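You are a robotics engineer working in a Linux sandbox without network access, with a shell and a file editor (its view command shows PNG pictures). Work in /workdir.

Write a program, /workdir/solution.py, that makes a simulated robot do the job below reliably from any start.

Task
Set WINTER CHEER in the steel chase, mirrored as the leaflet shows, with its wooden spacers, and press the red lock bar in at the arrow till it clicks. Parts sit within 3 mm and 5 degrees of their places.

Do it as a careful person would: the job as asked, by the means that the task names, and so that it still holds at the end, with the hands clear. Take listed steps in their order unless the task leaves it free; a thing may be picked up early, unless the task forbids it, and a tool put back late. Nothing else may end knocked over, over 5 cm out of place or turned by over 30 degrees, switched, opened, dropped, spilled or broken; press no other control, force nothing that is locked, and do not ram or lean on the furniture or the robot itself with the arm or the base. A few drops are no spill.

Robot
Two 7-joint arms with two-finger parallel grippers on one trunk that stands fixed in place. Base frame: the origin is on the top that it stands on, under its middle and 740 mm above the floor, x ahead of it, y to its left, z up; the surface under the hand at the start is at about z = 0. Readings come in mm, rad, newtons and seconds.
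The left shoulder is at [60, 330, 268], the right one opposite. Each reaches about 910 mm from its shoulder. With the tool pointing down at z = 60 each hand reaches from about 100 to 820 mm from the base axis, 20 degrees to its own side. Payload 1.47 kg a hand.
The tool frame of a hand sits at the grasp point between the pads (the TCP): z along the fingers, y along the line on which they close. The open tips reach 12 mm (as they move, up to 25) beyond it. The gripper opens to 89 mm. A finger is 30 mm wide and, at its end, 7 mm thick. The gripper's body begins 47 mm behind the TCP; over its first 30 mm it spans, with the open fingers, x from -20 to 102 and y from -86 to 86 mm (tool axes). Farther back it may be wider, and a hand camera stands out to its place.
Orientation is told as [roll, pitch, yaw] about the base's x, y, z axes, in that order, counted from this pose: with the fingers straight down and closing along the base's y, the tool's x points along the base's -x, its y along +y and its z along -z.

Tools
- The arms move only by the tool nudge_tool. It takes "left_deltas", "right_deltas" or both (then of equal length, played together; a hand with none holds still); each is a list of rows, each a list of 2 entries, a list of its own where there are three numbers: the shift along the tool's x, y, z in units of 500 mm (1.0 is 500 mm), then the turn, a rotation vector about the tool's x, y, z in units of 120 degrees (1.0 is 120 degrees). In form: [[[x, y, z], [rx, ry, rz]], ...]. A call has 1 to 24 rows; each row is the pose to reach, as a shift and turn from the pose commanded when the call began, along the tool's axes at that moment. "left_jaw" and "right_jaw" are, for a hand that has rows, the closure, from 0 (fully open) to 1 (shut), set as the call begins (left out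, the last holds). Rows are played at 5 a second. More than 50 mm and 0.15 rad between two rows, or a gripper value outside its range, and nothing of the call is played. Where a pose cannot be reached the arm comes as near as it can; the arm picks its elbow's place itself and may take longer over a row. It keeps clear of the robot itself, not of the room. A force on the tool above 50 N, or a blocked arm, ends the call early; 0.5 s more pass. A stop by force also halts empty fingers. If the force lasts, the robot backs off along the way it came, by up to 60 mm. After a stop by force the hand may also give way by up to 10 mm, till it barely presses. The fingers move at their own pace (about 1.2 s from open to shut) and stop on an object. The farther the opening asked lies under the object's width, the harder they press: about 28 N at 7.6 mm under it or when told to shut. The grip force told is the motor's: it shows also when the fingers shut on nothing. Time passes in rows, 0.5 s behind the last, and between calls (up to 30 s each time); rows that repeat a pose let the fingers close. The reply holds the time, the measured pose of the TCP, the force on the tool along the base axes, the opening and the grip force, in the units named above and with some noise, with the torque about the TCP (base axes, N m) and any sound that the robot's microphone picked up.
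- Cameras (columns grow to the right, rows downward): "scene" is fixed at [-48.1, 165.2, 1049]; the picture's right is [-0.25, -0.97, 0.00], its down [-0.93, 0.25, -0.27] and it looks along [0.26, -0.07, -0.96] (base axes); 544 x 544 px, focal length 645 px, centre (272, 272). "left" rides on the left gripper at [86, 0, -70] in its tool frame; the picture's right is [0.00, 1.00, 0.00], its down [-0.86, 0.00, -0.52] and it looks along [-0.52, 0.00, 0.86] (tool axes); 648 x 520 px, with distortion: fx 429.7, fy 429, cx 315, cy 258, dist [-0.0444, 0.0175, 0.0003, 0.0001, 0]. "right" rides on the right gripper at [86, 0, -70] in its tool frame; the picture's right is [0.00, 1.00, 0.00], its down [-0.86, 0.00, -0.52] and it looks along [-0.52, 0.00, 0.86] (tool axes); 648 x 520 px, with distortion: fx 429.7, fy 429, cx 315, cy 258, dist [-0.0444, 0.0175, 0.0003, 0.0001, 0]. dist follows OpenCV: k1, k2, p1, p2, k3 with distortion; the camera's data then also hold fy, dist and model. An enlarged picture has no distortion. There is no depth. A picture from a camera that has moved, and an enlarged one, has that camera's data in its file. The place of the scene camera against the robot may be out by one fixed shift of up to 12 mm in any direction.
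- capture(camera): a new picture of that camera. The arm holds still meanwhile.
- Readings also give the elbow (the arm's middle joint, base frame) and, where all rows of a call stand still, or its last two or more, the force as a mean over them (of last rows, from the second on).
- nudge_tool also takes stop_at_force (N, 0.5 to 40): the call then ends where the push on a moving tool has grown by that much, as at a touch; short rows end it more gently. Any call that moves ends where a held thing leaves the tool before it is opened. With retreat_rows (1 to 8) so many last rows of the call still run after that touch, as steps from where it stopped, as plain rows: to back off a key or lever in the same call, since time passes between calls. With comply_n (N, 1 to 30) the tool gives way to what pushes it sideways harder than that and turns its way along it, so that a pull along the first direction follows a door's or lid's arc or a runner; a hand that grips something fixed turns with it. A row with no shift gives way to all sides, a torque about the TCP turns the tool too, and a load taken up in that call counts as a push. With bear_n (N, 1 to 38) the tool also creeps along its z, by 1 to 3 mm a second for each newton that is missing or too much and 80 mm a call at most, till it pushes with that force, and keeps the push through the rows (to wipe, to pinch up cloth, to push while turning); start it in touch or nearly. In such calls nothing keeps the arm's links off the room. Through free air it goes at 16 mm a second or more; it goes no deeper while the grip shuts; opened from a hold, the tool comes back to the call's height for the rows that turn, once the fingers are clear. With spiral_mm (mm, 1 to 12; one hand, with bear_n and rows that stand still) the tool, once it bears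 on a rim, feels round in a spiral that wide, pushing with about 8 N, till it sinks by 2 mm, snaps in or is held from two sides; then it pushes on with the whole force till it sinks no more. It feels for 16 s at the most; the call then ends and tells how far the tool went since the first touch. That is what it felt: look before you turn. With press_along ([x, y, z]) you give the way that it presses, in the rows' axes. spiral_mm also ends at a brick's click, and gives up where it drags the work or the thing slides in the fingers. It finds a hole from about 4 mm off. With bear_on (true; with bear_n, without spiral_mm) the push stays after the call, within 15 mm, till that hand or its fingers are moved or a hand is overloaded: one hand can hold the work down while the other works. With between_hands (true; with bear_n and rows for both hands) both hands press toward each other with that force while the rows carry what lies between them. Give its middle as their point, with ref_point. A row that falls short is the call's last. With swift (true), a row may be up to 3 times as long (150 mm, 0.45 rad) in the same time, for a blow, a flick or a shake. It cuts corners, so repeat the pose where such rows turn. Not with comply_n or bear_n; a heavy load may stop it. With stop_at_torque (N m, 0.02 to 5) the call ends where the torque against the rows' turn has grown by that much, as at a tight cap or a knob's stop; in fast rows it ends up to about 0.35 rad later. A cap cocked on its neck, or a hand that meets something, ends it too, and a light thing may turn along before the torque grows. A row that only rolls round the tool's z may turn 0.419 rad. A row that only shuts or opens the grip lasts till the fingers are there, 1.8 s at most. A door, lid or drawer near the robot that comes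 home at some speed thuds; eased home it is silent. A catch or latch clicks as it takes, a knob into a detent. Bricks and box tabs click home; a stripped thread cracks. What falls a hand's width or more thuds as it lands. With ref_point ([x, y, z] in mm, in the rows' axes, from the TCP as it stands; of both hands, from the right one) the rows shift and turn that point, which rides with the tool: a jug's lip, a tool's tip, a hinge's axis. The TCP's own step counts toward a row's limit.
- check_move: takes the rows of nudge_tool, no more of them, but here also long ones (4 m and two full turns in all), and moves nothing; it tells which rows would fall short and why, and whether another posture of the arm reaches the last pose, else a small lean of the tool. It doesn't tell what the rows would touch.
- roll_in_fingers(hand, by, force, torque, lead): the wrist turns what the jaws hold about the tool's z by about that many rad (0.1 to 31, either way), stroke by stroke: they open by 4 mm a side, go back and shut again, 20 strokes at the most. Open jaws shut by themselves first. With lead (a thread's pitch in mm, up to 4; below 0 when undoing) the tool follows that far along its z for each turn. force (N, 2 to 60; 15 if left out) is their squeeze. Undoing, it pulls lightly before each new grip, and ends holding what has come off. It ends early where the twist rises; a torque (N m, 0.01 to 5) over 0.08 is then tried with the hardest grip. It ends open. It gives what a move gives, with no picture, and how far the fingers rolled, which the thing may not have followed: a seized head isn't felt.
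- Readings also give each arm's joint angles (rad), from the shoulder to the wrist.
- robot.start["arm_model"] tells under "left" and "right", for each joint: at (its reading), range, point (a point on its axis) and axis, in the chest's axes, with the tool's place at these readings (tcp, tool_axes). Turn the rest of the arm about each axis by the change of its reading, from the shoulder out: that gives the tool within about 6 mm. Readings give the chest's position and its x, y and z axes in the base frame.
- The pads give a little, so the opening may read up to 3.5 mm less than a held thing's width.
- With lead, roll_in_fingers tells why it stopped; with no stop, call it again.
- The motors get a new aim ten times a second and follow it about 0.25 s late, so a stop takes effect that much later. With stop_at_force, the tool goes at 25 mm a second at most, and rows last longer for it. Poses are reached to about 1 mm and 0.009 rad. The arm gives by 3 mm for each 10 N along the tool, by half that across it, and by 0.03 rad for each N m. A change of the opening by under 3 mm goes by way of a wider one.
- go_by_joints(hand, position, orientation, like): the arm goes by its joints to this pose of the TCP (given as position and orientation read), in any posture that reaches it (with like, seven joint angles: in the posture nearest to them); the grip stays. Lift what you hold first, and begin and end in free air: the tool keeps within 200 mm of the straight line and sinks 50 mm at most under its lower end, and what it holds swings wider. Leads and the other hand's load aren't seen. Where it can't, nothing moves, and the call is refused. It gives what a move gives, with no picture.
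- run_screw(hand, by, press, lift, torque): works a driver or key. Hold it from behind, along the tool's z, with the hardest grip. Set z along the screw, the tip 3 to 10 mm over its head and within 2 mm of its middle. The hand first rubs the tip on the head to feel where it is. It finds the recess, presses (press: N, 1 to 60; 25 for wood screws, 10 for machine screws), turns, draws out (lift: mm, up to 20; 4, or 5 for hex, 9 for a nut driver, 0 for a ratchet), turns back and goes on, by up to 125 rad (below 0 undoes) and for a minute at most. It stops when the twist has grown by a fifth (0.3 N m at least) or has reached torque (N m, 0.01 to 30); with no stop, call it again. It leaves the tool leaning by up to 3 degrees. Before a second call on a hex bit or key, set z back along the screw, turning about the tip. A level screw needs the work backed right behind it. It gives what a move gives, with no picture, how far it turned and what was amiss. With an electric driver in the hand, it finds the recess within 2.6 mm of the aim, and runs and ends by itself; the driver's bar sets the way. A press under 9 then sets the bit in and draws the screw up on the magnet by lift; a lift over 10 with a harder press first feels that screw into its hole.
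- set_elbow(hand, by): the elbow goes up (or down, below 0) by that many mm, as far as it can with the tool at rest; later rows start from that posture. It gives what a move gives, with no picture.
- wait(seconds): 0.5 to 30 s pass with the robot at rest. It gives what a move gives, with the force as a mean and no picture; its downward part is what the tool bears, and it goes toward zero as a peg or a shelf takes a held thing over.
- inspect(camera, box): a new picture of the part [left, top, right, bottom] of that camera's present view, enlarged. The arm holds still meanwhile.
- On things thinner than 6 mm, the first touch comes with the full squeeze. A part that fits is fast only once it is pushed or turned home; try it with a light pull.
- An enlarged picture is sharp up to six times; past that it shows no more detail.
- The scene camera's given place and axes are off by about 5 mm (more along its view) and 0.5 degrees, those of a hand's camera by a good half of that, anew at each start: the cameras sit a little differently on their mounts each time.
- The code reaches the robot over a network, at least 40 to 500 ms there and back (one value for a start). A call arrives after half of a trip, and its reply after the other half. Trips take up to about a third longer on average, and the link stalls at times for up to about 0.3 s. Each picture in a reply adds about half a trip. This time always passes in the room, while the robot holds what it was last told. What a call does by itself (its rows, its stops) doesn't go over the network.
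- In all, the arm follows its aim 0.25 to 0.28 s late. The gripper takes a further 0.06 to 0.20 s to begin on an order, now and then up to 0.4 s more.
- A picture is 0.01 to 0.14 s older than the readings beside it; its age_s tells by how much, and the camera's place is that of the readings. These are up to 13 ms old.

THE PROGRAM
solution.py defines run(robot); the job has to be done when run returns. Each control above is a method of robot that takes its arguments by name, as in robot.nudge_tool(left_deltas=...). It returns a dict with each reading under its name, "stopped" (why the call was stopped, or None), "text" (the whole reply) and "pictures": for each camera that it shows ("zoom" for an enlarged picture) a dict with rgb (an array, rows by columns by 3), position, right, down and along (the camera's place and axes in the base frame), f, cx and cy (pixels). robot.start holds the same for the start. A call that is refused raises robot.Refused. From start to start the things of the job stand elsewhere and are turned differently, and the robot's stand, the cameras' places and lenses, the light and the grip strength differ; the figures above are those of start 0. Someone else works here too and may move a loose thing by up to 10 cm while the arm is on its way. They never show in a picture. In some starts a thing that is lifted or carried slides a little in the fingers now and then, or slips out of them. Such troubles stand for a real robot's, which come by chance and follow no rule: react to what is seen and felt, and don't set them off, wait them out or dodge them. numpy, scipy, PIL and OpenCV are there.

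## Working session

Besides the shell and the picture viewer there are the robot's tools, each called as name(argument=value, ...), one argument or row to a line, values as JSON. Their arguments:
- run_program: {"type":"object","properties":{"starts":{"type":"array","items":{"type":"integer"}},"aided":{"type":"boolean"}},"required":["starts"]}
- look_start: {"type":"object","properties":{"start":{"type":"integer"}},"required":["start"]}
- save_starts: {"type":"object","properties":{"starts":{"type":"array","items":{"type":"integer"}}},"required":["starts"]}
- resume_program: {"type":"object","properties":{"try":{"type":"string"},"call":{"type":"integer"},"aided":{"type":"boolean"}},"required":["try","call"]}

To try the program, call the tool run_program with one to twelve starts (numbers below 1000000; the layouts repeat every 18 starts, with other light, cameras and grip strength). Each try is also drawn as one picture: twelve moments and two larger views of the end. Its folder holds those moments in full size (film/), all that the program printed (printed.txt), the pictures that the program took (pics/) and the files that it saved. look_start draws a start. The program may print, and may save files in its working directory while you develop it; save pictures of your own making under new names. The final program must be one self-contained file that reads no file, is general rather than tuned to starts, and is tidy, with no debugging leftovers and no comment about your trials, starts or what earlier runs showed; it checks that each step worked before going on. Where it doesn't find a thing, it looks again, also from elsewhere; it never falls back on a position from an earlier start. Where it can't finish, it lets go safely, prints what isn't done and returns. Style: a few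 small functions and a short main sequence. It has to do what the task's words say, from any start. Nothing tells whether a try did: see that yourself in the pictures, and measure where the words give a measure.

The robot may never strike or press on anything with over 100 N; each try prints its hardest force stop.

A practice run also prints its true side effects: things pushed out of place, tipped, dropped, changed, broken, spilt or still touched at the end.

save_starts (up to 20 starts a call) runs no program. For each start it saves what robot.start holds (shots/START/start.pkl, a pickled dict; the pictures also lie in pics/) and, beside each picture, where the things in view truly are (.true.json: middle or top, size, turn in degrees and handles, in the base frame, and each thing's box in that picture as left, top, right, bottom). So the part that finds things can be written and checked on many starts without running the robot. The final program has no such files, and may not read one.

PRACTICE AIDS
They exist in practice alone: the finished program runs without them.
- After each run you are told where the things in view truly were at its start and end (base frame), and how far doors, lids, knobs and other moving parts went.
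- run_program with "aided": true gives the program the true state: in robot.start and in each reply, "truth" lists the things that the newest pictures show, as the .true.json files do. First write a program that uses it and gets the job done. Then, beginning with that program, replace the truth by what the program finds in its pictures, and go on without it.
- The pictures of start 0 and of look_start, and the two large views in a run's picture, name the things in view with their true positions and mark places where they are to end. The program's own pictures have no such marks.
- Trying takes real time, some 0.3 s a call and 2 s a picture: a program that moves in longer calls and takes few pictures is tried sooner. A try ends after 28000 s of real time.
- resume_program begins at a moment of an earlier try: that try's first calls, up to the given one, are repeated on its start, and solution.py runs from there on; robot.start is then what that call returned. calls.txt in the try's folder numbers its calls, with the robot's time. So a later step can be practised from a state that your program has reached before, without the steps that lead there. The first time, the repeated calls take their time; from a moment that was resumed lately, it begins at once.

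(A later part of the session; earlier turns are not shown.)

```bash
cd /workdir; cat src/a_head.py src/b_shapes.py src/c_arm.py
```

```text
"""Set WINTER CHEER in the steel chase and lock it with the red bar.

Lengths are in mm and angles in rad. A pose is a 4 x 4 matrix in the base frame.
"""
import collections
import contextlib
import functools
import heapq
import itertools
import re
from dataclasses import dataclass, field, replace

import cv2
import numpy as np
from scipy import ndimage
from scipy.spatial.transform import Rotation

RANDOM = np.random.default_rng(0)


class Trouble(Exception):
    """A step did not work out."""


class NotFound(Trouble):
    """A part was not seen anywhere."""


# ---------------------------------------------------------------- geometry

X, Y, Z = range(3)


def turn(axis, angle):
    """Pose (or array of poses) turned about one coordinate axis."""
    angle = np.asarray(angle, float)
    i, j = (axis + 1) % 3, (axis + 2) % 3
    pose = np.zeros(angle.shape + (4, 4))
    pose[..., axis, axis] = pose[..., 3, 3] = 1
    pose[..., i, i] = pose[..., j, j] = np.cos(angle)
    pose[..., j, i] = np.sin(angle)
    pose[..., i, j] = -pose[..., j, i]
    return pose


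def shift(x=0.0, y=0.0, z=0.0):
    pose = np.eye(4)
    pose[:3, 3] = x, y, z
    return pose


def flat(x, y, z, yaw):
    return shift(x, y, z) @ turn(Z, yaw)


def twist(step):
    """Pose of a shift and a rotation vector."""
    pose = shift(*step[:3])
    pose[:3, :3] = cv2.Rodrigues(np.array(step[3:], float))[0]
    return pose


def untwist(pose):
    return np.r_[pose[:3, 3], Rotation.from_matrix(pose[:3, :3]).as_rotvec()]


def inv(pose):
    return np.linalg.inv(pose)


def apply(pose, points):
    points = np.asarray(points, float)
    return points @ np.swapaxes(pose[..., :3, :3], -1, -2) + (pose[:3, 3] if pose.ndim == 2 else pose[..., None, :3, 3])


def yaw_of(pose):
    return np.arctan2(pose[1, 0], pose[0, 0])


def norm(vectors):
    return np.sqrt((vectors * vectors).sum(-1))


def grid(*axes):
    return np.stack(np.meshgrid(*axes, indexing="ij"), -1).reshape(-1, len(axes)).astype(float)


def box_distance(points, low, high):
    """Distance of points from a box, below zero inside it."""
    out = np.maximum(np.subtract(low, points), np.subtract(points, high))
    return norm(np.maximum(out, 0)) + np.minimum(out.max(-1), 0)


def box_crossed(eye, points, low, high, beyond=False):
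    """Whether the line of sight to each point passes through a box before it gets there (or beyond it)."""
    rays = points - eye
    length = norm(rays)
    slope = length[:, None] / np.where(rays == 0, 1e-9, rays)
    first, second = (np.add(low, 0.05) - eye) * slope, (np.subtract(high, 0.05) - eye) * slope
    enter, leave = np.minimum(first, second).max(1), np.maximum(first, second).min(1)
    return (enter < leave) & (beyond | (enter < length))


# ---------------------------------------------------------------- the parts

GLYPHS = {  # outlines of the mirrored letters, as x y pairs; F, M and U are spares
    "W": "-18.2 19 -9.3 19 -6.8 -4.9 -4.2 19 4.2 19 6.8 -4.9 9.3 19 18.2 19 13.2 -19 2.3 -19 0 -.7 -2.3 -19 -13.2 -19",
    "I": "-4.4 19 4.4 19 4.4 -19 -4.4 -19",
    "N": "-11.2 19 -2.4 19 -2.4 .9 2 19 11.2 19 11.2 -19 2.3 -19 2.3 .1 -2.4 -19 -11.2 -19",
    "T": "-9.9 19 9.9 19 9.9 11.8 4.5 11.8 4.5 -19 -4.5 -19 -4.5 11.8 -9.9 11.8",
    "E": "-8.9 19 9.35 19 9.35 -19 -9.35 -19 -9.35 -11.8 .2 -11.8 .2 -2.8 -8.5 -2.8 -8.5 4.2 .2 4.2 .2 11.8 -8.9 11.8",
    "R": "11.15 19 11.15 -19 1.9 -19 1.9 -1.5 -.8 -2.1 -1.7 -4.3 -1.7 -19 -10.6 -19 -10.6 -4.8 -9.6 -1 -6.7 .9 "
         "-10.2 3.5 -11.15 8.4 -10.8 12.8 -9.4 16.5 -6.8 18.4 -3 19 | 1.9 12.1 -1.3 11.8 -2.4 8.4 -1.3 5.2 1.9 4.9",
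    "C": "-11 4 -11 9 -10.3 13.4 -8.2 16.5 -4.8 18.4 0 19 4.8 18.4 8.2 16.5 10.3 13.4 11 9 11 -9 10.3 -13.4 8.2 -16.5 "
         "4.8 -18.4 0 -19 -4.8 -18.4 -8.2 -16.5 -10.3 -13.4 -11 -9 -11 -2.65 -2.25 -2.65 -2.25 -9.5 -1.6 -11.6 0 -12.3 "
         "1.6 -11.6 2.25 -9.5 2.25 9.5 1.6 11.7 0 12.4 -1.6 11.7 -2.25 9.5 -2.25 4",
    "H": "-11.2 19 -2.25 19 -2.25 5.4 2.25 5.4 2.25 19 11.2 19 11.2 -19 2.25 -19 2.25 -1.6 -2.25 -1.6 -2.25 -19 "
         "-11.2 -19",
    "F": "-9.1 19 9.1 19 9.1 -19 0 -19 0 -1.7 -8.7 -1.7 -8.7 5.5 0 5.5 0 11.7 -9.1 11.7",
    "M": "-17.85 19 -3.85 19 0 -4 3.85 19 17.85 19 17.85 -19 9.6 -19 9.6 8.3 4 -19 -4 -19 -9.6 8.3 -9.6 -19 -17.85 -19",
    "U": "-11 19 -2.3 19 -2.3 -9.5 -1.6 -11.6 0 -12.3 1.6 -11.6 2.3 -9.5 2.3 19 11 19 11 -8 10.3 -13 8.2 -16.4 "
         "4.8 -18.4 0 -19 -4.8 -18.4 -8.2 -16.4 -10.3 -13 -11 -8"}
LETTER_LENGTH, LETTER_BODY, LETTER_HEIGHT = 42.0, 20.4, 23.0
FLOOR, RIM, POCKET = 8.0, 16.0, np.array([85.6, 51.8])  # the chase's heights, and half the size of its opening
ARROW = np.array([(-100, -12), (-88, 0), (-100, 12)])
# Weights on log R, G and B that bring out a colour.
RED, OCHRE, TAN, WHITE, WOOD = (1, -1.8, 0.8), (-1, 1.8, -0.8), (0, 1, -1), (0, 0, 1), (1, 0, -1)


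def prism_edges(outline, low, high, spacing, least=0):
    """Rows of point, direction and the two face normals, along the edges of an anticlockwise outline's prism."""
    up, rows = np.array([0, 0, 1.0]), []
    corners = np.c_[outline, np.full(len(outline), low)]
    sides = np.roll(corners, -1, 0) - corners
    normals = np.cross(sides, up) / norm(sides)[:, None]
    for corner, side, normal, before in zip(corners, sides, normals, np.roll(normals, 1, 0)):
        rise = (high - low) * up
        for start, way, face in ((corner, side, -up), (corner + rise, side, up), (corner, rise, before)):
            count = max(int(norm(way) / spacing), least)
            rows += [(start + way * (i + 0.7) / (count + 0.4), way / norm(way), normal, face) for i in range(count)]
    return np.array(rows)


class Shape:
    """A part made of boxes. Its frame stands in the middle of its foot, turned like the chase once it is set."""

    def __init__(self, name, boxes, colour, symmetric=False):
        self.name, self.boxes, self.colour, self.symmetric = name, np.array(boxes, float), colour, symmetric
        self.corners = np.concatenate([grid(*box.T) for box in self.boxes])
        self.size = np.ptp(self.corners, axis=0)
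        self.solids, self.upright, self.roll = self.boxes, self, 0.0
        spacing = 1.2 + self.size.max() / 70
        self.edges = np.concatenate([prism_edges(grid(*box.T[:2])[[0, 2, 3, 1]], *box[:, Z], spacing, 9) for box in self.boxes])
        self.plan = grid(*[np.arange(-r, r + 0.1, 2 * r / round(2 * r / spacing)) for r in self.size[:2] / 2 + 4.4], [0])
        self.outside = np.min([box_distance(self.plan[:, :2], *box[:, :2]) for box in self.boxes], 0)

    def distance(self, points):
        return np.min([box_distance(points, *box) for box in self.solids], 0)

    def covers(self, eye, points, beyond=False):
        return np.any([box_crossed(eye, points, *box, beyond) for box in self.boxes], 0)

    def pattern(self, eye):
        """Points that show the part's colour (1) and points that do not (0), seen from the eye."""
        face, ring = self.plan[self.outside < -0.5], self.plan[self.outside > 0.5]
        face[:, Z] = np.max([high[Z] * (box_distance(face[:, :2], low[:2], high[:2]) < 0) for low, high in self.boxes], 0)
        ring = np.r_[ring, ring + (0, 0, self.boxes[0, 1, Z])]
        ring = ring[~self.covers(eye, ring, beyond=True)]
        return np.r_[face, ring], np.r_[np.ones(len(face)), np.zeros(len(ring))]

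    def edge_weights(self, eye):
        """How much each edge point counts, seen from the eye; edges at the foot lie in shadow."""
        points = self.edges[:, 0]
        facing = np.einsum("nfi,ni->nf", self.edges[:, 2:], eye - points) > 0
        return facing.any(1) * ~self.covers(eye, points) * np.where(points[:, Z] > 0, 1, 0.3)


class Letter(Shape):
    """A tan block with a dark letter raised on it."""

    def __init__(self, name):
        outlines = [np.array(text.split(), float).reshape(-1, 2)[::-1] for text in GLYPHS[name].split("|")]
        half = np.array([max(outlines[0][:, X].max() + 2, 7), LETTER_LENGTH / 2])
        super().__init__(name, [((*-half, 0), (*half, LETTER_BODY))], TAN, symmetric=name in "IN")
        self.edges = np.concatenate([self.edges] + [prism_edges(o, LETTER_BODY, LETTER_HEIGHT, 2) for o in outlines])
        self.ink = cv2.fillPoly(np.zeros((300, 300), np.uint8), [np.int32(o * 5 + 150.5) for o in outlines], 1)
        self.ink = cv2.erode(self.ink, np.ones((3, 3), np.uint8)) > 0
        self.plan = self.plan[self.outside < -0.5]
        self.solids = np.r_[self.boxes, [((*2 - half, LETTER_BODY), (*half - 2, LETTER_HEIGHT))]]

    def inked(self, points):
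        column, row = np.clip(points[:, :2] * 5 + 150.5, 0, 299).astype(int).T
        return self.ink[row, column]

    def covers(self, eye, points, beyond=False):
        rays = (eye - points) / np.maximum(eye[Z] - points[:, 2:], 1e-3)
        behind = [self.inked(points + rays * (z - points[:, 2:])) for z in np.linspace(LETTER_BODY + 1, LETTER_HEIGHT, 3)]
        return super().covers(eye, points, beyond) | (np.any(behind, 0) & (points[:, Z] < LETTER_BODY + 1))

    def pattern(self, eye):
        dark, light = self.plan[self.inked(self.plan)] + (0, 0, LETTER_HEIGHT), self.plan + (0, 0, LETTER_BODY)
        light = light[~self.inked(light) & ~self.covers(eye, light)]
        return np.r_[light, dark], np.r_[np.ones(len(light)), np.zeros(len(dark))]

    def edge_weights(self, eye):
        points = self.edges[:, 0]
        crease = (np.einsum("nfi,ni->nf", self.edges[:, 2:], eye - points) > 0).all(1)
        return super().edge_weights(eye) * np.where(crease, 0.5 * (points[:, Z] <= LETTER_BODY), 1)


class Chase(Shape):
    """The steel frame, known by its outer edges and its arrow."""

    def __init__(self):
        super().__init__("chase", [((-100.6, -66.8, 0), (100.6, 66.8, RIM))], WHITE)
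        arrow = prism_edges(ARROW, RIM - 1, RIM + 0.2, 1.5)
        self.edges = np.r_[self.edges, arrow[arrow[:, 0, Z] > RIM]]
        self.plan, self.outside = self.plan[self.outside > -8], self.outside[self.outside > -8]

    def distance(self, points):
        return np.maximum(super().distance(points), -box_distance(points, (*-POCKET, FLOOR), (*POCKET, 1000)))


class Fallen(Shape):
    """A part that lies on another face than its foot. Rolling its +x side up brings it nearer to standing."""

    def __init__(self, upright, fall):
        boxes = np.sort(apply(fall, upright.boxes), 1).round(6)
        boxes -= (*boxes[0].mean(0)[:2], boxes[:, 0, Z].min())
        super().__init__(upright.name, boxes, RED if upright.colour == RED else OCHRE, symmetric=len(boxes) == 1)
        width, _, height = np.ptp(boxes[0], axis=0)
        self.upright, self.roll = upright, 0.0 if upright is BAR else np.arctan2(width, height) + 0.26


@functools.cache
def fallen_shapes(shape):
    ways = {BAR: [(1, 1)], LOCK: [(1, 0), (1, 2), (2, 0)], SPACER: [(1, 0), (1, 1)]}.get(shape, [(1, 0), (1, 1), (2, 0)])
    return [Fallen(shape, turn(Y, tip * np.pi / 2) @ turn(Z, yaw * np.pi / 2)) for tip, yaw in ways]


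LETTERS = {name: Letter(name) for name in GLYPHS}
SPACER = Shape("spacer", [((-7.4, -21, 0), (7.4, 21, 18))], RED, symmetric=True)
BAR = Shape("spacing bar", [((-77.4, -9, 0), (77.4, 9, 15))], RED, symmetric=True)
LOCK = Shape("lock bar", [((0, -51.5, 0), (16, 51.5, 20)), ((-16, -14, 8), (0, 14, 20))], RED)
CHASE = Chase()


@dataclass(eq=False)
class Part:
    shape: Shape
    pose: np.ndarray
    likeness: float = 0.0  # how well its pattern matched
    support: float = 0.0  # the share of its edges that were found
    misses: int = 0  # how often a step with it has failed

    @property
    def score(self):
        return (self.likeness + self.support) / 2

    @property
    def top(self):
        return apply(self.pose, (0, 0, self.shape.size[Z]))

    @property
    def middle(self):
        return apply(self.pose, self.shape.boxes[0].mean(0))

    @property
    def corners(self):
        return apply(self.pose, self.shape.corners)

    @property
    def outline(self):
        return apply(self.pose, self.shape.edges[:, 0])

    def distance(self, points):
        return self.shape.distance(apply(inv(self.pose), points))

    def covers(self, eye, points, beyond=False):
        return self.shape.covers(apply(inv(self.pose), eye), apply(inv(self.pose), points), beyond)


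# ---------------------------------------------------------------- the arms' build

DOWN = turn(Y, np.pi)
SHOULDERS = {"left": (60, 330, 268), "right": (60, -330, 268)}
JOINT_SIGNS = {"left": np.array([-1, 1, -1, 1, -1, 1, -1]), "right": np.ones(7)}
JOINT_OFFSETS = [(0, 0, 0), (0, 0, 0), (0, 0, 293), (52.5, 0, 0), (-77.5, 0, 342.5), (0, 0, 0), (-76, 0, 246.8)]
JOINT_LOW = np.array([-1.4, -1.5, -1.7, 0.6, -1.9, 0.1, -2.8])
JOINT_HIGH = np.array([2.1, 1.5, 1.9, 3.04, 1.9, 2.3, 2.8])
PARKED = np.array([1.3, 0.1, -1.3, 0.8, 0, 2.1, 0])
RAISED = np.array([0.1, -0.2, 0, 1.0, 0, 1.5, 0])
CAPSULES = [  # link, one end, other end, radius, number of spheres
    (0, (0, 0, -250), (0, 0, 0), 62, 7), (1, (0, 80, 0), (0, 80, 110), 54, 3), (1, (0, 0, 115), (0, 0, 225), 50, 3),
    (3, (0, 25, 0), (0, -80, 0), 55, 3), (3, (-40, -75, 50), (-77, -70, 100), 53, 2),
    (3, (-77, 0, 100), (-77, 0, 200), 49, 3), (4, (0, -45, -80), (0, -50, 0), 47, 3),
    (5, (0, 0, 0), (-76, 0, 0), 49, 3), (5, (-76, 0, 45), (-76, 0, 90), 46, 2),
    (6, (0, -20, -115), (0, 20, -115), 40, 2), (6, (0, -26, -72), (0, 26, -72), 32, 3),
    (6, (-38, 0, -95), (-38, 0, -120), 24, 2), (6, (55, 0, -105), (92, 0, -80), 22, 2)]
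SPHERES = [(link, np.linspace(a, b, n)) for link, a, b, _, n in CAPSULES]
RADII = np.r_[np.repeat([c[3] for c in CAPSULES], [c[4] for c in CAPSULES]), [14, 17, 16] * 2]
UPPER_ARM, ELBOW, HAND = slice(0, 13), slice(10, 21), slice(21, None)
ELBOW_PLAY = 25  # the arm picks its elbow's place itself
MAST = np.r_[[(0, 0, 25)], np.linspace((0, 0, 110), (-190, 0, 800), 20)]
MAST_RADII = np.r_[56, [24] * 20]
MAST_PLATE = (-110, -26, 86), (73, 26, 107)
FULL_OPENING = 89.0


def tip_depth(opening):
    """How far the finger tips reach beyond the TCP."""
    return np.interp(opening, [0, 17, 30, 41, 49, 58, 67, 78, 89], [24.5, 25.3, 24.9, 24, 23.1, 21.5, 19.4, 16.3, 12.2])


def link_poses(side, joints):
    angles = joints * JOINT_SIGNS[side] + [0, 0, 0, 0, 0, 0, np.pi]
    poses = [shift(*SHOULDERS[side])]
    for j, offset in enumerate(JOINT_OFFSETS):
        poses.append(poses[-1] @ shift(*offset) @ turn(Y if j % 2 else Z, angles[..., j]))
    return poses[1:]


def arm_spheres(side, joints, opening):
    """Centres of the spheres, of RADII, that cover an arm."""
    links = link_poses(side, joints)
    tip = tip_depth(opening)
    finger = np.array([(0, 44 + opening / 3, tip - 75), (0, opening / 2 + 9, tip - 46), (0, opening / 2 + 2, tip - 17)])
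    parts = SPHERES + [(6, finger), (6, finger * (1, -1, 1))]
    mirror = (1, JOINT_SIGNS[side][0], 1)
    return np.concatenate([apply(links[link], centres * mirror) for link, centres in parts], -2)


def postures(side, tool):
    """Joint angles that put the tool at this pose, sampled over the last joint's range."""
    q7, wrist, lean = grid(np.arange(-2.8, 2.8, 0.04), (1, -1), (1, -1)).T
    hand = tool @ turn(Z, -q7 - np.pi) @ inv(shift(*JOINT_OFFSETS[6]))
    reach = np.einsum("nij,ni->nj", hand[:, :3, :3], hand[:, :3, 3] - SHOULDERS[side])
    (ax, _, az), (bx, _, bz) = np.add(*JOINT_OFFSETS[2:4]), JOINT_OFFSETS[4]
    upper, lower = np.hypot(ax, az), np.hypot(bx, bz)
    with np.errstate(invalid="ignore"):
        bend = np.arccos((norm(reach) ** 2 - upper ** 2 - lower ** 2) / (2 * upper * lower))
        q4 = bend + np.arctan2(ax, az) - np.arctan2(bx, bz)
        across, along = bx + ax * np.cos(q4) - az * np.sin(q4), bz + ax * np.sin(q4) + az * np.cos(q4)
        rx, ry, rz = reach.T
        q6 = np.arctan2(-rx, rz) + wrist * np.arccos(along / np.hypot(rx, rz))
        q5 = np.arctan2(-ry * across, (rx * np.cos(q6) + rz * np.sin(q6)) * across)
        arm = hand @ turn(Y, -q6) @ turn(Z, -q5) @ turn(Y, -q4)
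        q2 = lean * np.arccos(arm[:, 2, 2])
        q1, q3 = np.arctan2(lean * arm[:, 1, 2], lean * arm[:, 0, 2]), np.arctan2(lean * arm[:, 2, 1], -lean * arm[:, 2, 0])
        joints = (np.c_[q1, q2, q3, q4, q5, q6, q7] * JOINT_SIGNS[side] + np.pi) % (2 * np.pi) - np.pi
        return joints[((joints > JOINT_LOW) & (joints < JOINT_HIGH)).all(1)]


# ---------------------------------------------------------------- moving without touching

MAT_SIZE = np.array([281.0, 662.0])
LEAFLET_HEIGHT, LEAFLET_LEAN = 268, 0.51
CLUTTER = 36  # nothing that lies on the table or in the chase is higher


@dataclass
class Room:
    """What stands round the work. Until it has been seen, it is taken to be as near as it can be."""
    wall: np.ndarray = field(default_factory=lambda: shift(y=-475))  # its y points into the room
    leaflet: np.ndarray = field(default_factory=lambda: shift(400))  # the middle of its foot, x pointing behind it
    leaflet_half: float = 2000.0
    mat: np.ndarray = field(default_factory=lambda: shift(300))

    def distance(self, points):
        depth, along, height = np.moveaxis(apply(inv(self.leaflet), points), -1, 0)
        face = np.maximum(height * np.sin(LEAFLET_LEAN) - depth * np.cos(LEAFLET_LEAN), height - LEAFLET_HEIGHT)
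        leaflet = box_distance(np.stack([face, along], -1), (-1e4, -self.leaflet_half), (0, self.leaflet_half))
        next_place = box_distance(apply(inv(self.mat), points), (-150, MAT_SIZE[Y] / 2 + 160, 0), (500, 2000, 270))
        back_wall = 200 - depth
        return np.minimum.reduce([apply(inv(self.wall), points)[..., Y], leaflet, next_place, back_wall])

    def ground(self, points):
        """Height of the mat or of the bare table under points."""
        return np.where((abs(apply(inv(self.mat), points)[..., :2]) < MAT_SIZE / 2).all(-1), 0.0, -2.0)


def sphere_gap(centres, radii, others, other_radii):
    gaps = norm(centres[..., :, None, :] - others[..., None, :, :]) - radii[:, None] - other_radii
    return gaps.min((-1, -2))


class Arm:
    """One arm with its gripper, camera and latest readings."""

    def __init__(self, robot, side, room):
        self.robot, self.side, self.room = robot, side, room
        self.other = None
        self.load = np.zeros((0, 3))  # corners of what it holds, in the tool's frame
        self.camera_fix = np.zeros(7)
        self.read(robot.start)

    def read(self, reply, commanded=None):
        self.reply = reply
        self.tool = shift(*reply[self.side + "_position"])
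        self.tool[:3, :3] = Rotation.from_euler("xyz", reply[self.side + "_orientation"]).as_matrix() @ DOWN[:3, :3]
        self.joints = np.array(reply[self.side + "_joint angles"])
        self.force = np.array(reply[self.side + "_ft_force"])  #DEBUG
        self.opening, self.squeeze = reply[self.side + "_width"], reply[self.side + "_grip_force"]
        reached = commanded is not None and not reply["stopped"] and norm(untwist(inv(commanded) @ self.tool)) < 3
        self.commanded = commanded if reached else self.tool

    def spheres(self):
        return arm_spheres(self.side, self.joints, self.opening)

    def clearance(self, joints, opening=None, other_joints=PARKED):
        """Least gap to the room and to the robot itself, for each row of joint angles."""
        own = arm_spheres(self.side, joints, self.opening if opening is None else opening)
        others = np.r_[arm_spheres(self.other.side, other_joints, FULL_OPENING), MAST]
        body = np.concatenate([own, apply(link_poses(self.side, joints)[6], self.load)], -2)
        radii = np.r_[RADII, np.full(len(self.load), 2)]
        fixed = np.minimum(self.room.distance(body), box_distance(body, *MAST_PLATE))
        fixed[:, ELBOW] -= ELBOW_PLAY
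        return np.minimum.reduce([
            (fixed - radii).min(-1), (own[:, 7:-6, Z] - RADII[7:-6]).min(-1) - CLUTTER + 8,
            sphere_gap(body, radii, others, np.r_[RADII, MAST_RADII]),
            sphere_gap(own[:, HAND], RADII[HAND], own[:, UPPER_ARM], RADII[UPPER_ARM])])

    def best_posture(self, tools, opening=None, like=None):
        """Cost and joint angles of the best posture for the first of some nearby tool poses, or None."""
        joints = postures(self.side, tools[0])
        cost = joints ** 2 @ (0.15, 0.1, 0.25, 0, 0.25, 0, 0.05) + (0 if like is None else norm(joints - like) ** 2)
        order = np.argsort(cost)[:70]
        joints, cost, gap = joints[order], cost[order], np.inf
        for tool in tools:
            there = postures(self.side, tool)
            if not len(joints) or not len(there):
                return None
            steps = norm(joints[:, None] - there)
            gap = np.minimum(gap, np.where(steps.min(1) < 0.9, self.clearance(there[steps.argmin(1)], opening), -1))
        cost = np.where(gap > 7, cost + np.maximum(30 - gap, 0) / 10, np.inf)
        return (cost.min(), joints[cost.argmin()]) if np.isfinite(cost.min()) else None

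    def lowest(self, joints):
        """Height of the lowest finger tip or held corner."""
        reach = self.opening / 2 + 7
        tips = grid((-15, 15), (-reach, reach), [tip_depth(self.opening)])
        return apply(link_poses(self.side, joints)[6], np.r_[tips, self.load])[..., Z].min(-1)

    def stages(self, start, goal):
        """Postures along a leg, so close that the arm goes straight from each to the next. A load stays low."""
        first, middle, last = link_poses(self.side, np.linspace(start, goal, 3))[6]
        bulge = norm((middle - (first + last) / 2)[:3, 3] * (1, 1, 2))
        count = 1 + int(np.sqrt(bulge / (14 if len(self.load) else 90)))
        way = np.linspace(start, goal, count + 1)
        for i in range(1, count) if len(self.load) else ():
            tool, line = link_poses(self.side, way[i])[6], first + (last - first) * i / count
            tool[:3, :3] = Rotation.align_vectors(line[:3, Z], tool[:3, Z])[0].as_matrix() @ tool[:3, :3]
            for pull in (1, (0, 0, 1)):
                if found := self.best_posture([shift(*(line - tool)[:3, 3] * pull) @ tool], like=way[i]):
                    way[i] = found[1]
                    break
        return way

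    def leg_is_free(self, start, goal):
        pairs = itertools.pairwise(self.stages(start, goal))
        way = np.concatenate([np.linspace(a, b, 4 + int(abs(b - a).max() / 0.06)) for a, b in pairs])
        gap, low = self.clearance(way, other_joints=self.other.joints), self.lowest(way)
        return gap.min() > min(12, gap[0], gap[-1]) - 1.5 and low.min() > min(CLUTTER + 2, low[0], low[-1]) - 2

    def detours(self, goal):
        """Postures by way of which the goal may be reached, each with a cost for its height."""
        middle = (self.joints + goal) / 2
        ends = [link_poses(self.side, joints)[6] for joints in (self.joints, middle, goal)]
        ends[1][Z, 3] = (ends[0][Z, 3] + ends[2][Z, 3]) / 2
        for (like, tool), rise in itertools.product(zip((self.joints, middle, goal), ends), (8, 70, 200)):
            hub = tool.copy()
            hub[:2, 3] = 290, SHOULDERS[self.side][Y] / 6
            for pose in (tool, hub):
                found = self.best_posture([shift(z=rise) @ pose], like=like)
                if found:
                    yield found[1], rise / 100
        yield np.r_[RAISED[:6], middle[6]], 4
        scattered = np.clip(RANDOM.normal(np.linspace(self.joints, goal, 300), 0.4), JOINT_LOW + 0.1, JOINT_HIGH - 0.1)
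        room = np.minimum(self.clearance(scattered, other_joints=self.other.joints), self.lowest(scattered) - CLUTTER)
        for joints in RANDOM.permutation(scattered[room > 25])[:25]:
            yield joints, 5

    def route(self, goal):
        """Postures to pass, joined by free straight legs in joint space."""
        if self.leg_is_free(self.joints, goal):
            return [goal]
        nodes = [(self.joints, 0), (goal, 0), *self.detours(goal)]
        queue, reached = [(0, 0, [0])], set()
        while queue:
            _, cost, way = heapq.heappop(queue)
            here = nodes[way[-1]][0]
            if way[-1] in reached or (len(way) > 1 and not self.leg_is_free(nodes[way[-2]][0], here)):
                continue
            if way[-1] == 1:
                return [nodes[i][0] for i in way[1:]]
            reached.add(way[-1])
            for i, (joints, toll) in enumerate(nodes):
                further = cost + norm(joints - here) + toll + 0.3
                heapq.heappush(queue, (further + norm(goal - joints), further, way + [i]))
        raise Trouble(f"the {self.side} arm has no free way")

    def run_leg(self, goal):
        for joints in self.stages(self.joints, goal)[1:]:
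            tool = link_poses(self.side, joints)[6]
            angles = Rotation.from_matrix((tool @ DOWN)[:3, :3]).as_euler("xyz")
            try:
                self.read(self.robot.go_by_joints(hand=self.side, position=tool[:3, 3].tolist(),
                                                  orientation=angles.tolist(), like=joints.tolist()), tool)
            except self.robot.Refused as refusal:
                raise Trouble(f"the {self.side} arm cannot go there: {refusal}") from None
            log('leg', self.side, self.reply['clock'], ps(self.tool), 'off', abs(joints - self.joints).max(), 'err', self.tool[:3, 3] - tool[:3, 3], 'w', self.opening, extra(self.reply))  #DEBUG
            if self.reply["stopped"]:
                raise Trouble(self.reply["stopped"])

    def park(self):
        if abs(self.joints - PARKED).max() > 0.6:
            for joints in self.route(PARKED):
                self.run_leg(joints)

    def travel(self, goal):
        """Move through free air to a posture, with the other arm out of the way."""
        self.other.park()
        for joints in self.route(goal):
            self.run_leg(joints)

    def nudge(self, step, row_length=20.0, rest=0, opening=None, **options):
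        """Shift and turn the tool by a step in its own axes. Tells whether it got there."""
        count = int(np.clip(np.ceil(max(norm(step[:3]) / row_length, norm(step[3:]) / 0.1)), 1, 24 - rest))
        unit = np.reshape(step, (2, 3)) / [[500], [np.radians(120)]]
        options[self.side + "_deltas"] = [(unit * min((i + 1) / count, 1)).tolist() for i in range(count + rest)]
        if opening is not None:
            options[self.side + "_jaw"] = float(np.clip(1 - opening / FULL_OPENING, 0, 1))
        self.read(self.robot.nudge_tool(**options), self.commanded @ twist(step))
        log('nudge', self.side, self.reply['clock'], step[:3], '->', ps(self.tool), 'err', self.tool[:3, 3] - self.commanded[:3, 3], 'F', self.force, 'w', self.opening, self.reply[self.side + '_grip_force'], extra(self.reply))  #DEBUG
        return self.commanded is not self.tool

    def move(self, tool, **options):
        """Move the tool straight to a nearby pose."""
        return self.nudge(untwist(inv(self.commanded) @ tool), **options)

    def rise(self):
        """Lift the hand straight up until it is above everything on the table."""
        if (missing := CLUTTER + 6 - self.lowest(self.joints)) > 2:
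            self.move(shift(z=missing) @ self.commanded, row_length=12)

    def set_opening(self, opening):
        if abs(opening - self.opening) > 1:
            self.nudge(np.zeros(6), rest=2, opening=opening)

    def picture(self, box=None):
        """A new view from the hand's camera, enlarged to a box if one is given."""
        if box is None:
            reply = self.robot.capture(camera=self.side)
        else:
            reply = self.robot.inspect(camera=self.side, box=[int(edge) for edge in box])
        view = View(reply["pictures"][self.side if box is None else "zoom"], self)
        keep(view, reply)  #DEBUG
        return view
```

```bash
cd /workdir; cat src/d_view.py
```

```text
# ---------------------------------------------------------------- pictures

CAMERA = shift(86, 0, -70) @ turn(Y, -0.5432) @ turn(Z, np.pi / 2)  # a hand camera in its tool's frame
FOCAL, CENTRE, PICTURE = 429.5, np.array([315, 258]), np.array([648, 520])
SHADE, CONTRAST = 0.6, 0.05  # the share of brightness that edges disregard, and the change that makes a clear edge


class View:
    """A picture of a hand camera, with where the camera and the robot were."""

    def __init__(self, picture, arm):
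        self.raw, self.side, self.fix = picture, arm.side, np.array(arm.camera_fix)  #DEBUG
        self.rgb = np.ascontiguousarray(picture["rgb"])
        self.tool, self.opening = arm.tool.copy(), arm.opening
        axes = Rotation.from_matrix(np.transpose([picture[key] for key in ("right", "down", "along")]))
        self.tool[:3, :3] = axes.as_matrix() @ CAMERA[:3, :3].T
        self.robot = np.r_[arm.spheres(), arm.other.spheres()]
        self.told_focal = np.array([picture["f"], picture.get("fy", picture["f"])])
        self.centre = np.array([picture["cx"], picture["cy"]]) - 0.5
        self.radial = picture.get("dist", (0, 0))[:2]
        self.correct(arm.camera_fix)

    def correct(self, fix):
        """Apply a calibration: the camera's shift and turn on its mount, and the error of its focal length."""
        self.camera = self.tool @ CAMERA @ twist(fix[:6])
        self.eye, self.focal = self.camera[:3, 3], self.told_focal * (1 + fix[6])

    def pixels(self, points):
        local = (points - self.eye) @ self.camera[:3, :3]
        ray = local[..., :2] / np.maximum(local[..., 2:], 1e-3)
        square = np.minimum((ray * ray).sum(-1, keepdims=True), 4)
        return ray * (1 + square * (self.radial[0] + square * self.radial[1])) * self.focal + self.centre

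    def point(self, pixels, height):
        """Where the rays through pixels are at this height."""
        ray = (pixels - self.centre) / self.focal
        square = (ray * ray).sum(-1, keepdims=True)
        ray = ray / (1 + square * (self.radial[0] + square * self.radial[1]))
        ray = np.concatenate([ray, np.ones_like(square)], -1) @ self.camera[:3, :3].T
        return self.eye + ray * (height - self.eye[Z]) / ray[..., 2:]

    def scale(self, point):
        """Pixels to the mm at a point."""
        return self.focal[0] / max((point - self.eye) @ self.camera[:3, Z], 30)

    def shows(self, points, parts=()):
        """Which points lie in the picture and are hidden neither by the fingers nor by these parts."""
        pixels = self.pixels(points)
        seen = ((pixels > 2) & (pixels < np.array(self.rgb.shape[1::-1]) - 3)).all(1)
        finger = np.array([(-17, self.opening / 2 + 1.5, -60), (17, self.opening / 2 + 17, tip_depth(self.opening) + 1)])
        for box in (finger, np.sort(finger * (1, -1, 1), 0)):
            seen &= ~box_crossed(apply(inv(self.tool), self.eye), apply(inv(self.tool), points), *box)
        for part in parts:
            if part.distance(points).min() < 40:
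                seen &= ~part.covers(self.eye, points)
        return seen

    def levels(self, sigma):
        """The logarithm of the blurred picture."""
        return np.log(cv2.GaussianBlur(self.rgb.astype(np.float32), (0, 0), sigma) + 12)

    def colour(self, weights, sigma):
        return self.levels(sigma) @ np.float32(weights)


def sample(image, pixels):
    pixels = np.clip(pixels, -1e4, 1e4).astype(np.float32)
    return cv2.remap(image, pixels[..., 0], pixels[..., 1], cv2.INTER_LINEAR, borderMode=cv2.BORDER_REPLICATE)


def blur_for(pixels):
    """One of a few blur widths, suited to samples that many pixels apart."""
    return 0.6 * 1.5 ** max(round(np.log(pixels * 0.8) / np.log(1.5)), 0)


def match(view, shape, pose, reach=0.0, step=1.5, others=()):
    """The part shifted across the table, by up to reach, to where its pattern matches best."""
    points, labels = shape.pattern(apply(inv(pose), view.eye))
    points = apply(pose, points)
    seen = view.shows(points, others)
    for other in others:
        if other.shape.colour == shape.colour == RED:
            unmistaken = seen & ((labels > 0) | ~other.covers(view.eye, points, beyond=True))
            seen = unmistaken if unmistaken[labels == 0].sum() >= 15 else seen
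    if seen @ labels <= labels.sum() / 2 or seen[labels == 0].sum() < 8:
        return Part(shape, pose)
    points, labels, middle = points[seen], labels[seen] - labels[seen].mean(), points.mean(0)
    steps = np.arange(-(reach // step), reach // step + 1) * step
    shifts = grid(steps, steps, [0])
    pixels = view.pixels(points) + (view.pixels(middle + shifts) - view.pixels(middle))[:, None]
    values = sample(view.colour(shape.colour, blur_for(0.7 * step * view.scale(middle))), pixels)
    low, high = [values[:, group].mean(1, keepdims=True) for group in (labels < 0, labels > 0)]
    values = np.clip(values, low, high)
    likeness = values @ np.float32(labels) / (len(labels) * labels.std() * np.hypot(values.std(1), 0.02))
    return Part(shape, shift(*shifts[likeness.argmax()]) @ pose, likeness.max())


def edge_offsets(view, part, reach, others=()):
    """Points on a part's edges, the directions across them, how far off the picture has them, and their weights."""
    weights = part.shape.edge_weights(apply(inv(part.pose), view.eye))
    points = apply(part.pose, part.shape.edges[:, 0])
    used = (weights > 0) & view.shows(points, others)
    points, along = points[used], part.shape.edges[used, 1] @ part.pose[:3, :3].T
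    across = np.cross(along, points - view.eye)
    across /= norm(across)[:, None]
    if not used.any():
        return points, across, np.zeros(0), np.zeros(0), np.zeros(0)
    scale = view.scale(points.mean(0))
    step = max(reach, 2 / scale) / 7
    places = np.arange(-8, 9)
    image = view.levels(blur_for(step * scale))
    lines = points[:, None] + places[:, None] * step * across[:, None]
    profile = sum(sample(image, view.pixels(lines + slide * along[:, None])) for slide in (-0.6, 0, 0.6)) / 3
    profile -= SHADE * profile.mean(2, keepdims=True)
    change = norm(profile[:, 2:] - profile[:, :-2])
    best = (change * np.exp(-(places[1:-1] / 6.0) ** 2))[:, 1:-1].argmax(1)
    before, peak, after = change[np.arange(len(best))[:, None], best[:, None] + np.arange(3)].T
    fine = np.clip((after - before) / np.maximum(2 * (2 * peak - before - after), 1e-6), -1, 1)
    return points, across, (places[best + 2] + fine) * step, weights[used], np.minimum(peak / min(step * scale, 1) / CONTRAST, 1)


def twist_rows(pose, points, across):
    """How a small shift and turn in the axes of a pose moves points across their edges."""
    across = across @ pose[:3, :3]
    return np.c_[across, np.cross(apply(inv(pose), points), across)]


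def robust_step(rows, offsets, weights, tolerance, freedom, pull):
    """Least-squares step that discounts outliers, drawn toward pull as far as the rows leave it open."""
    stiffness, step = 1 / np.square(freedom), np.zeros(len(freedom))
    for width in (3, 1.5, 1, 1):
        weighted = rows.T * weights / (tolerance * (1 + ((offsets - rows @ step) / (width * tolerance)) ** 2)) ** 2
        step = np.linalg.solve(weighted @ rows + np.diag(stiffness), weighted @ offsets + stiffness * pull)
    return step


# How freely a fit may shift and turn a part, along and about its axes.
LYING, RESTING = (9, 9, 0.15, 0.006, 0.006, 0.3), (9, 9, 0.7, 0.04, 0.04, 0.3)
FREE, TUMBLED = (7, 7, 2, 0.1, 0.1, 0.2), (9, 9, 9, 0.3, 0.3, 0.3)
NEAR, FAR = (1.6, 1, 0.7), (4, 2.5, 1.6, 1, 0.7)  # how far from its edges a fit looks, round by round


def fit(view, part, freedom=LYING, reaches=FAR[1:], others=(), more_views=()):
    """The part moved so that its edges lie on those in the picture."""
    fitted, views = Part(part.shape, part.pose), [view, *more_views]
    for reach in reaches:
        edges = [edge_offsets(each, fitted, reach, others) for each in views]
        points, across, offsets, weights, contrast = map(np.concatenate, zip(*edges))
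        if len(points) < 12:
            return Part(part.shape, part.pose)
        tolerance = max(0.4 * reach, 0.6 / view.scale(points.mean(0)))
        rows = twist_rows(fitted.pose, points, across)
        step = robust_step(rows, offsets, weights * contrast, tolerance, freedom, untwist(inv(fitted.pose) @ part.pose))
        fitted.pose = fitted.pose @ twist(step)
        fitted.support = np.average((abs(offsets - rows @ step) < tolerance) * contrast, weights=weights)
    fitted.likeness = np.mean([match(each, part.shape, fitted.pose, step=0.5, others=others).likeness for each in views])
    return fitted


def best_of(parts):
    return max(parts, key=lambda part: part.score)


def relocate(view, part, others=()):
    """The best fit of a part that may have shifted or tilted a little."""
    shifted = match(view, part.shape, part.pose, 9, others=others)
    found = best_of([fit(view, part, FREE, NEAR, others)] + [fit(view, start, FREE, FAR, others) for start in (part, shifted)])
    if found.support < 0.7:
        top = shift(z=part.shape.size[Z])
        tilts = [top @ turn(axis, angle) @ inv(top) for axis in (X, Y) for angle in (-0.45, -0.2, 0.2, 0.45)]
        starts = [match(view, part.shape, shifted.pose @ tilt, 5, others=others) for tilt in tilts]
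        tilted = best_of(fit(view, start, FREE, FAR, others) for start in starts)
        if tilted.score > found.score + 0.03:
            return tilted
    return found


def calibrate(views, parts):
    """The camera correction with which the parts, fitted in the first view, agree in all views."""
    fix, freedom = np.zeros(7), np.r_[1, 1, 1, 0.003, 0.003, 0.003, 0.005, np.tile(LYING, len(parts))]
    first = [part.pose for part in parts]
    for reach in (9, 9, 6, 4, 2.5, 1.5, 1, 0.7, 0.7):
        system = []
        for view, (k, part) in itertools.product(views, enumerate(parts)):
            view.correct(fix)
            points, across, offsets, weights, contrast = edge_offsets(view, part, reach)
            rows = np.zeros((len(points), len(freedom)))
            rows[:, :6] = -twist_rows(view.camera, points, across)
            rows[:, 6] = -(rows[:, :2] * apply(inv(view.camera), points)[:, :2]).sum(1)
            rows[:, 7 + 6 * k:13 + 6 * k] = twist_rows(part.pose, points, across)
            system.append(np.c_[rows, offsets, weights * contrast])
        system = np.concatenate(system)
        pull = np.concatenate([-fix] + [untwist(inv(part.pose) @ pose) for part, pose in zip(parts, first)])
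        step = robust_step(system[:, :-2], system[:, -2], system[:, -1], 0.4 * reach, freedom, pull)
        fix = fix + step[:7]
        for part, move in zip(parts, step[7:].reshape(-1, 6)):
            part.pose = part.pose @ twist(move)
    return fix, np.average(abs(system[:, -2]) < 0.3, weights=system[:, -1])


def hidden(eye, points, centres, radii):
    """Whether one of the spheres stands between the eye and each point."""
    rays, ways = points - eye, centres - eye
    along = np.clip(rays @ ways.T / (rays * rays).sum(-1)[:, None], 0, 1)
    return (norm(along[..., None] * rays[:, None] - ways) < radii).any(1)


def in_sight(camera, spheres, points):
    """Which points a hand camera sees well: from above, past the fingers and past the robot."""
    local = apply(inv(camera), points)
    pixels = local[:, :2] / np.maximum(local[:, 2:], 1) * FOCAL + CENTRE
    rays = camera[:3, 3] - points
    seen = ((pixels > 35) & (pixels < (610, 300))).all(1) & (rays[:, Z] > 0.77 * norm(rays))
    centres, radii = np.r_[spheres, MAST, [(45, 0, 96)]], np.r_[RADII, RADII, MAST_RADII, 30] + 8
    far = norm(centres - camera[:3, 3]) > 150
    seen[seen] = ~hidden(camera[:3, 3], points[seen], centres[far], radii[far])
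    return seen
```

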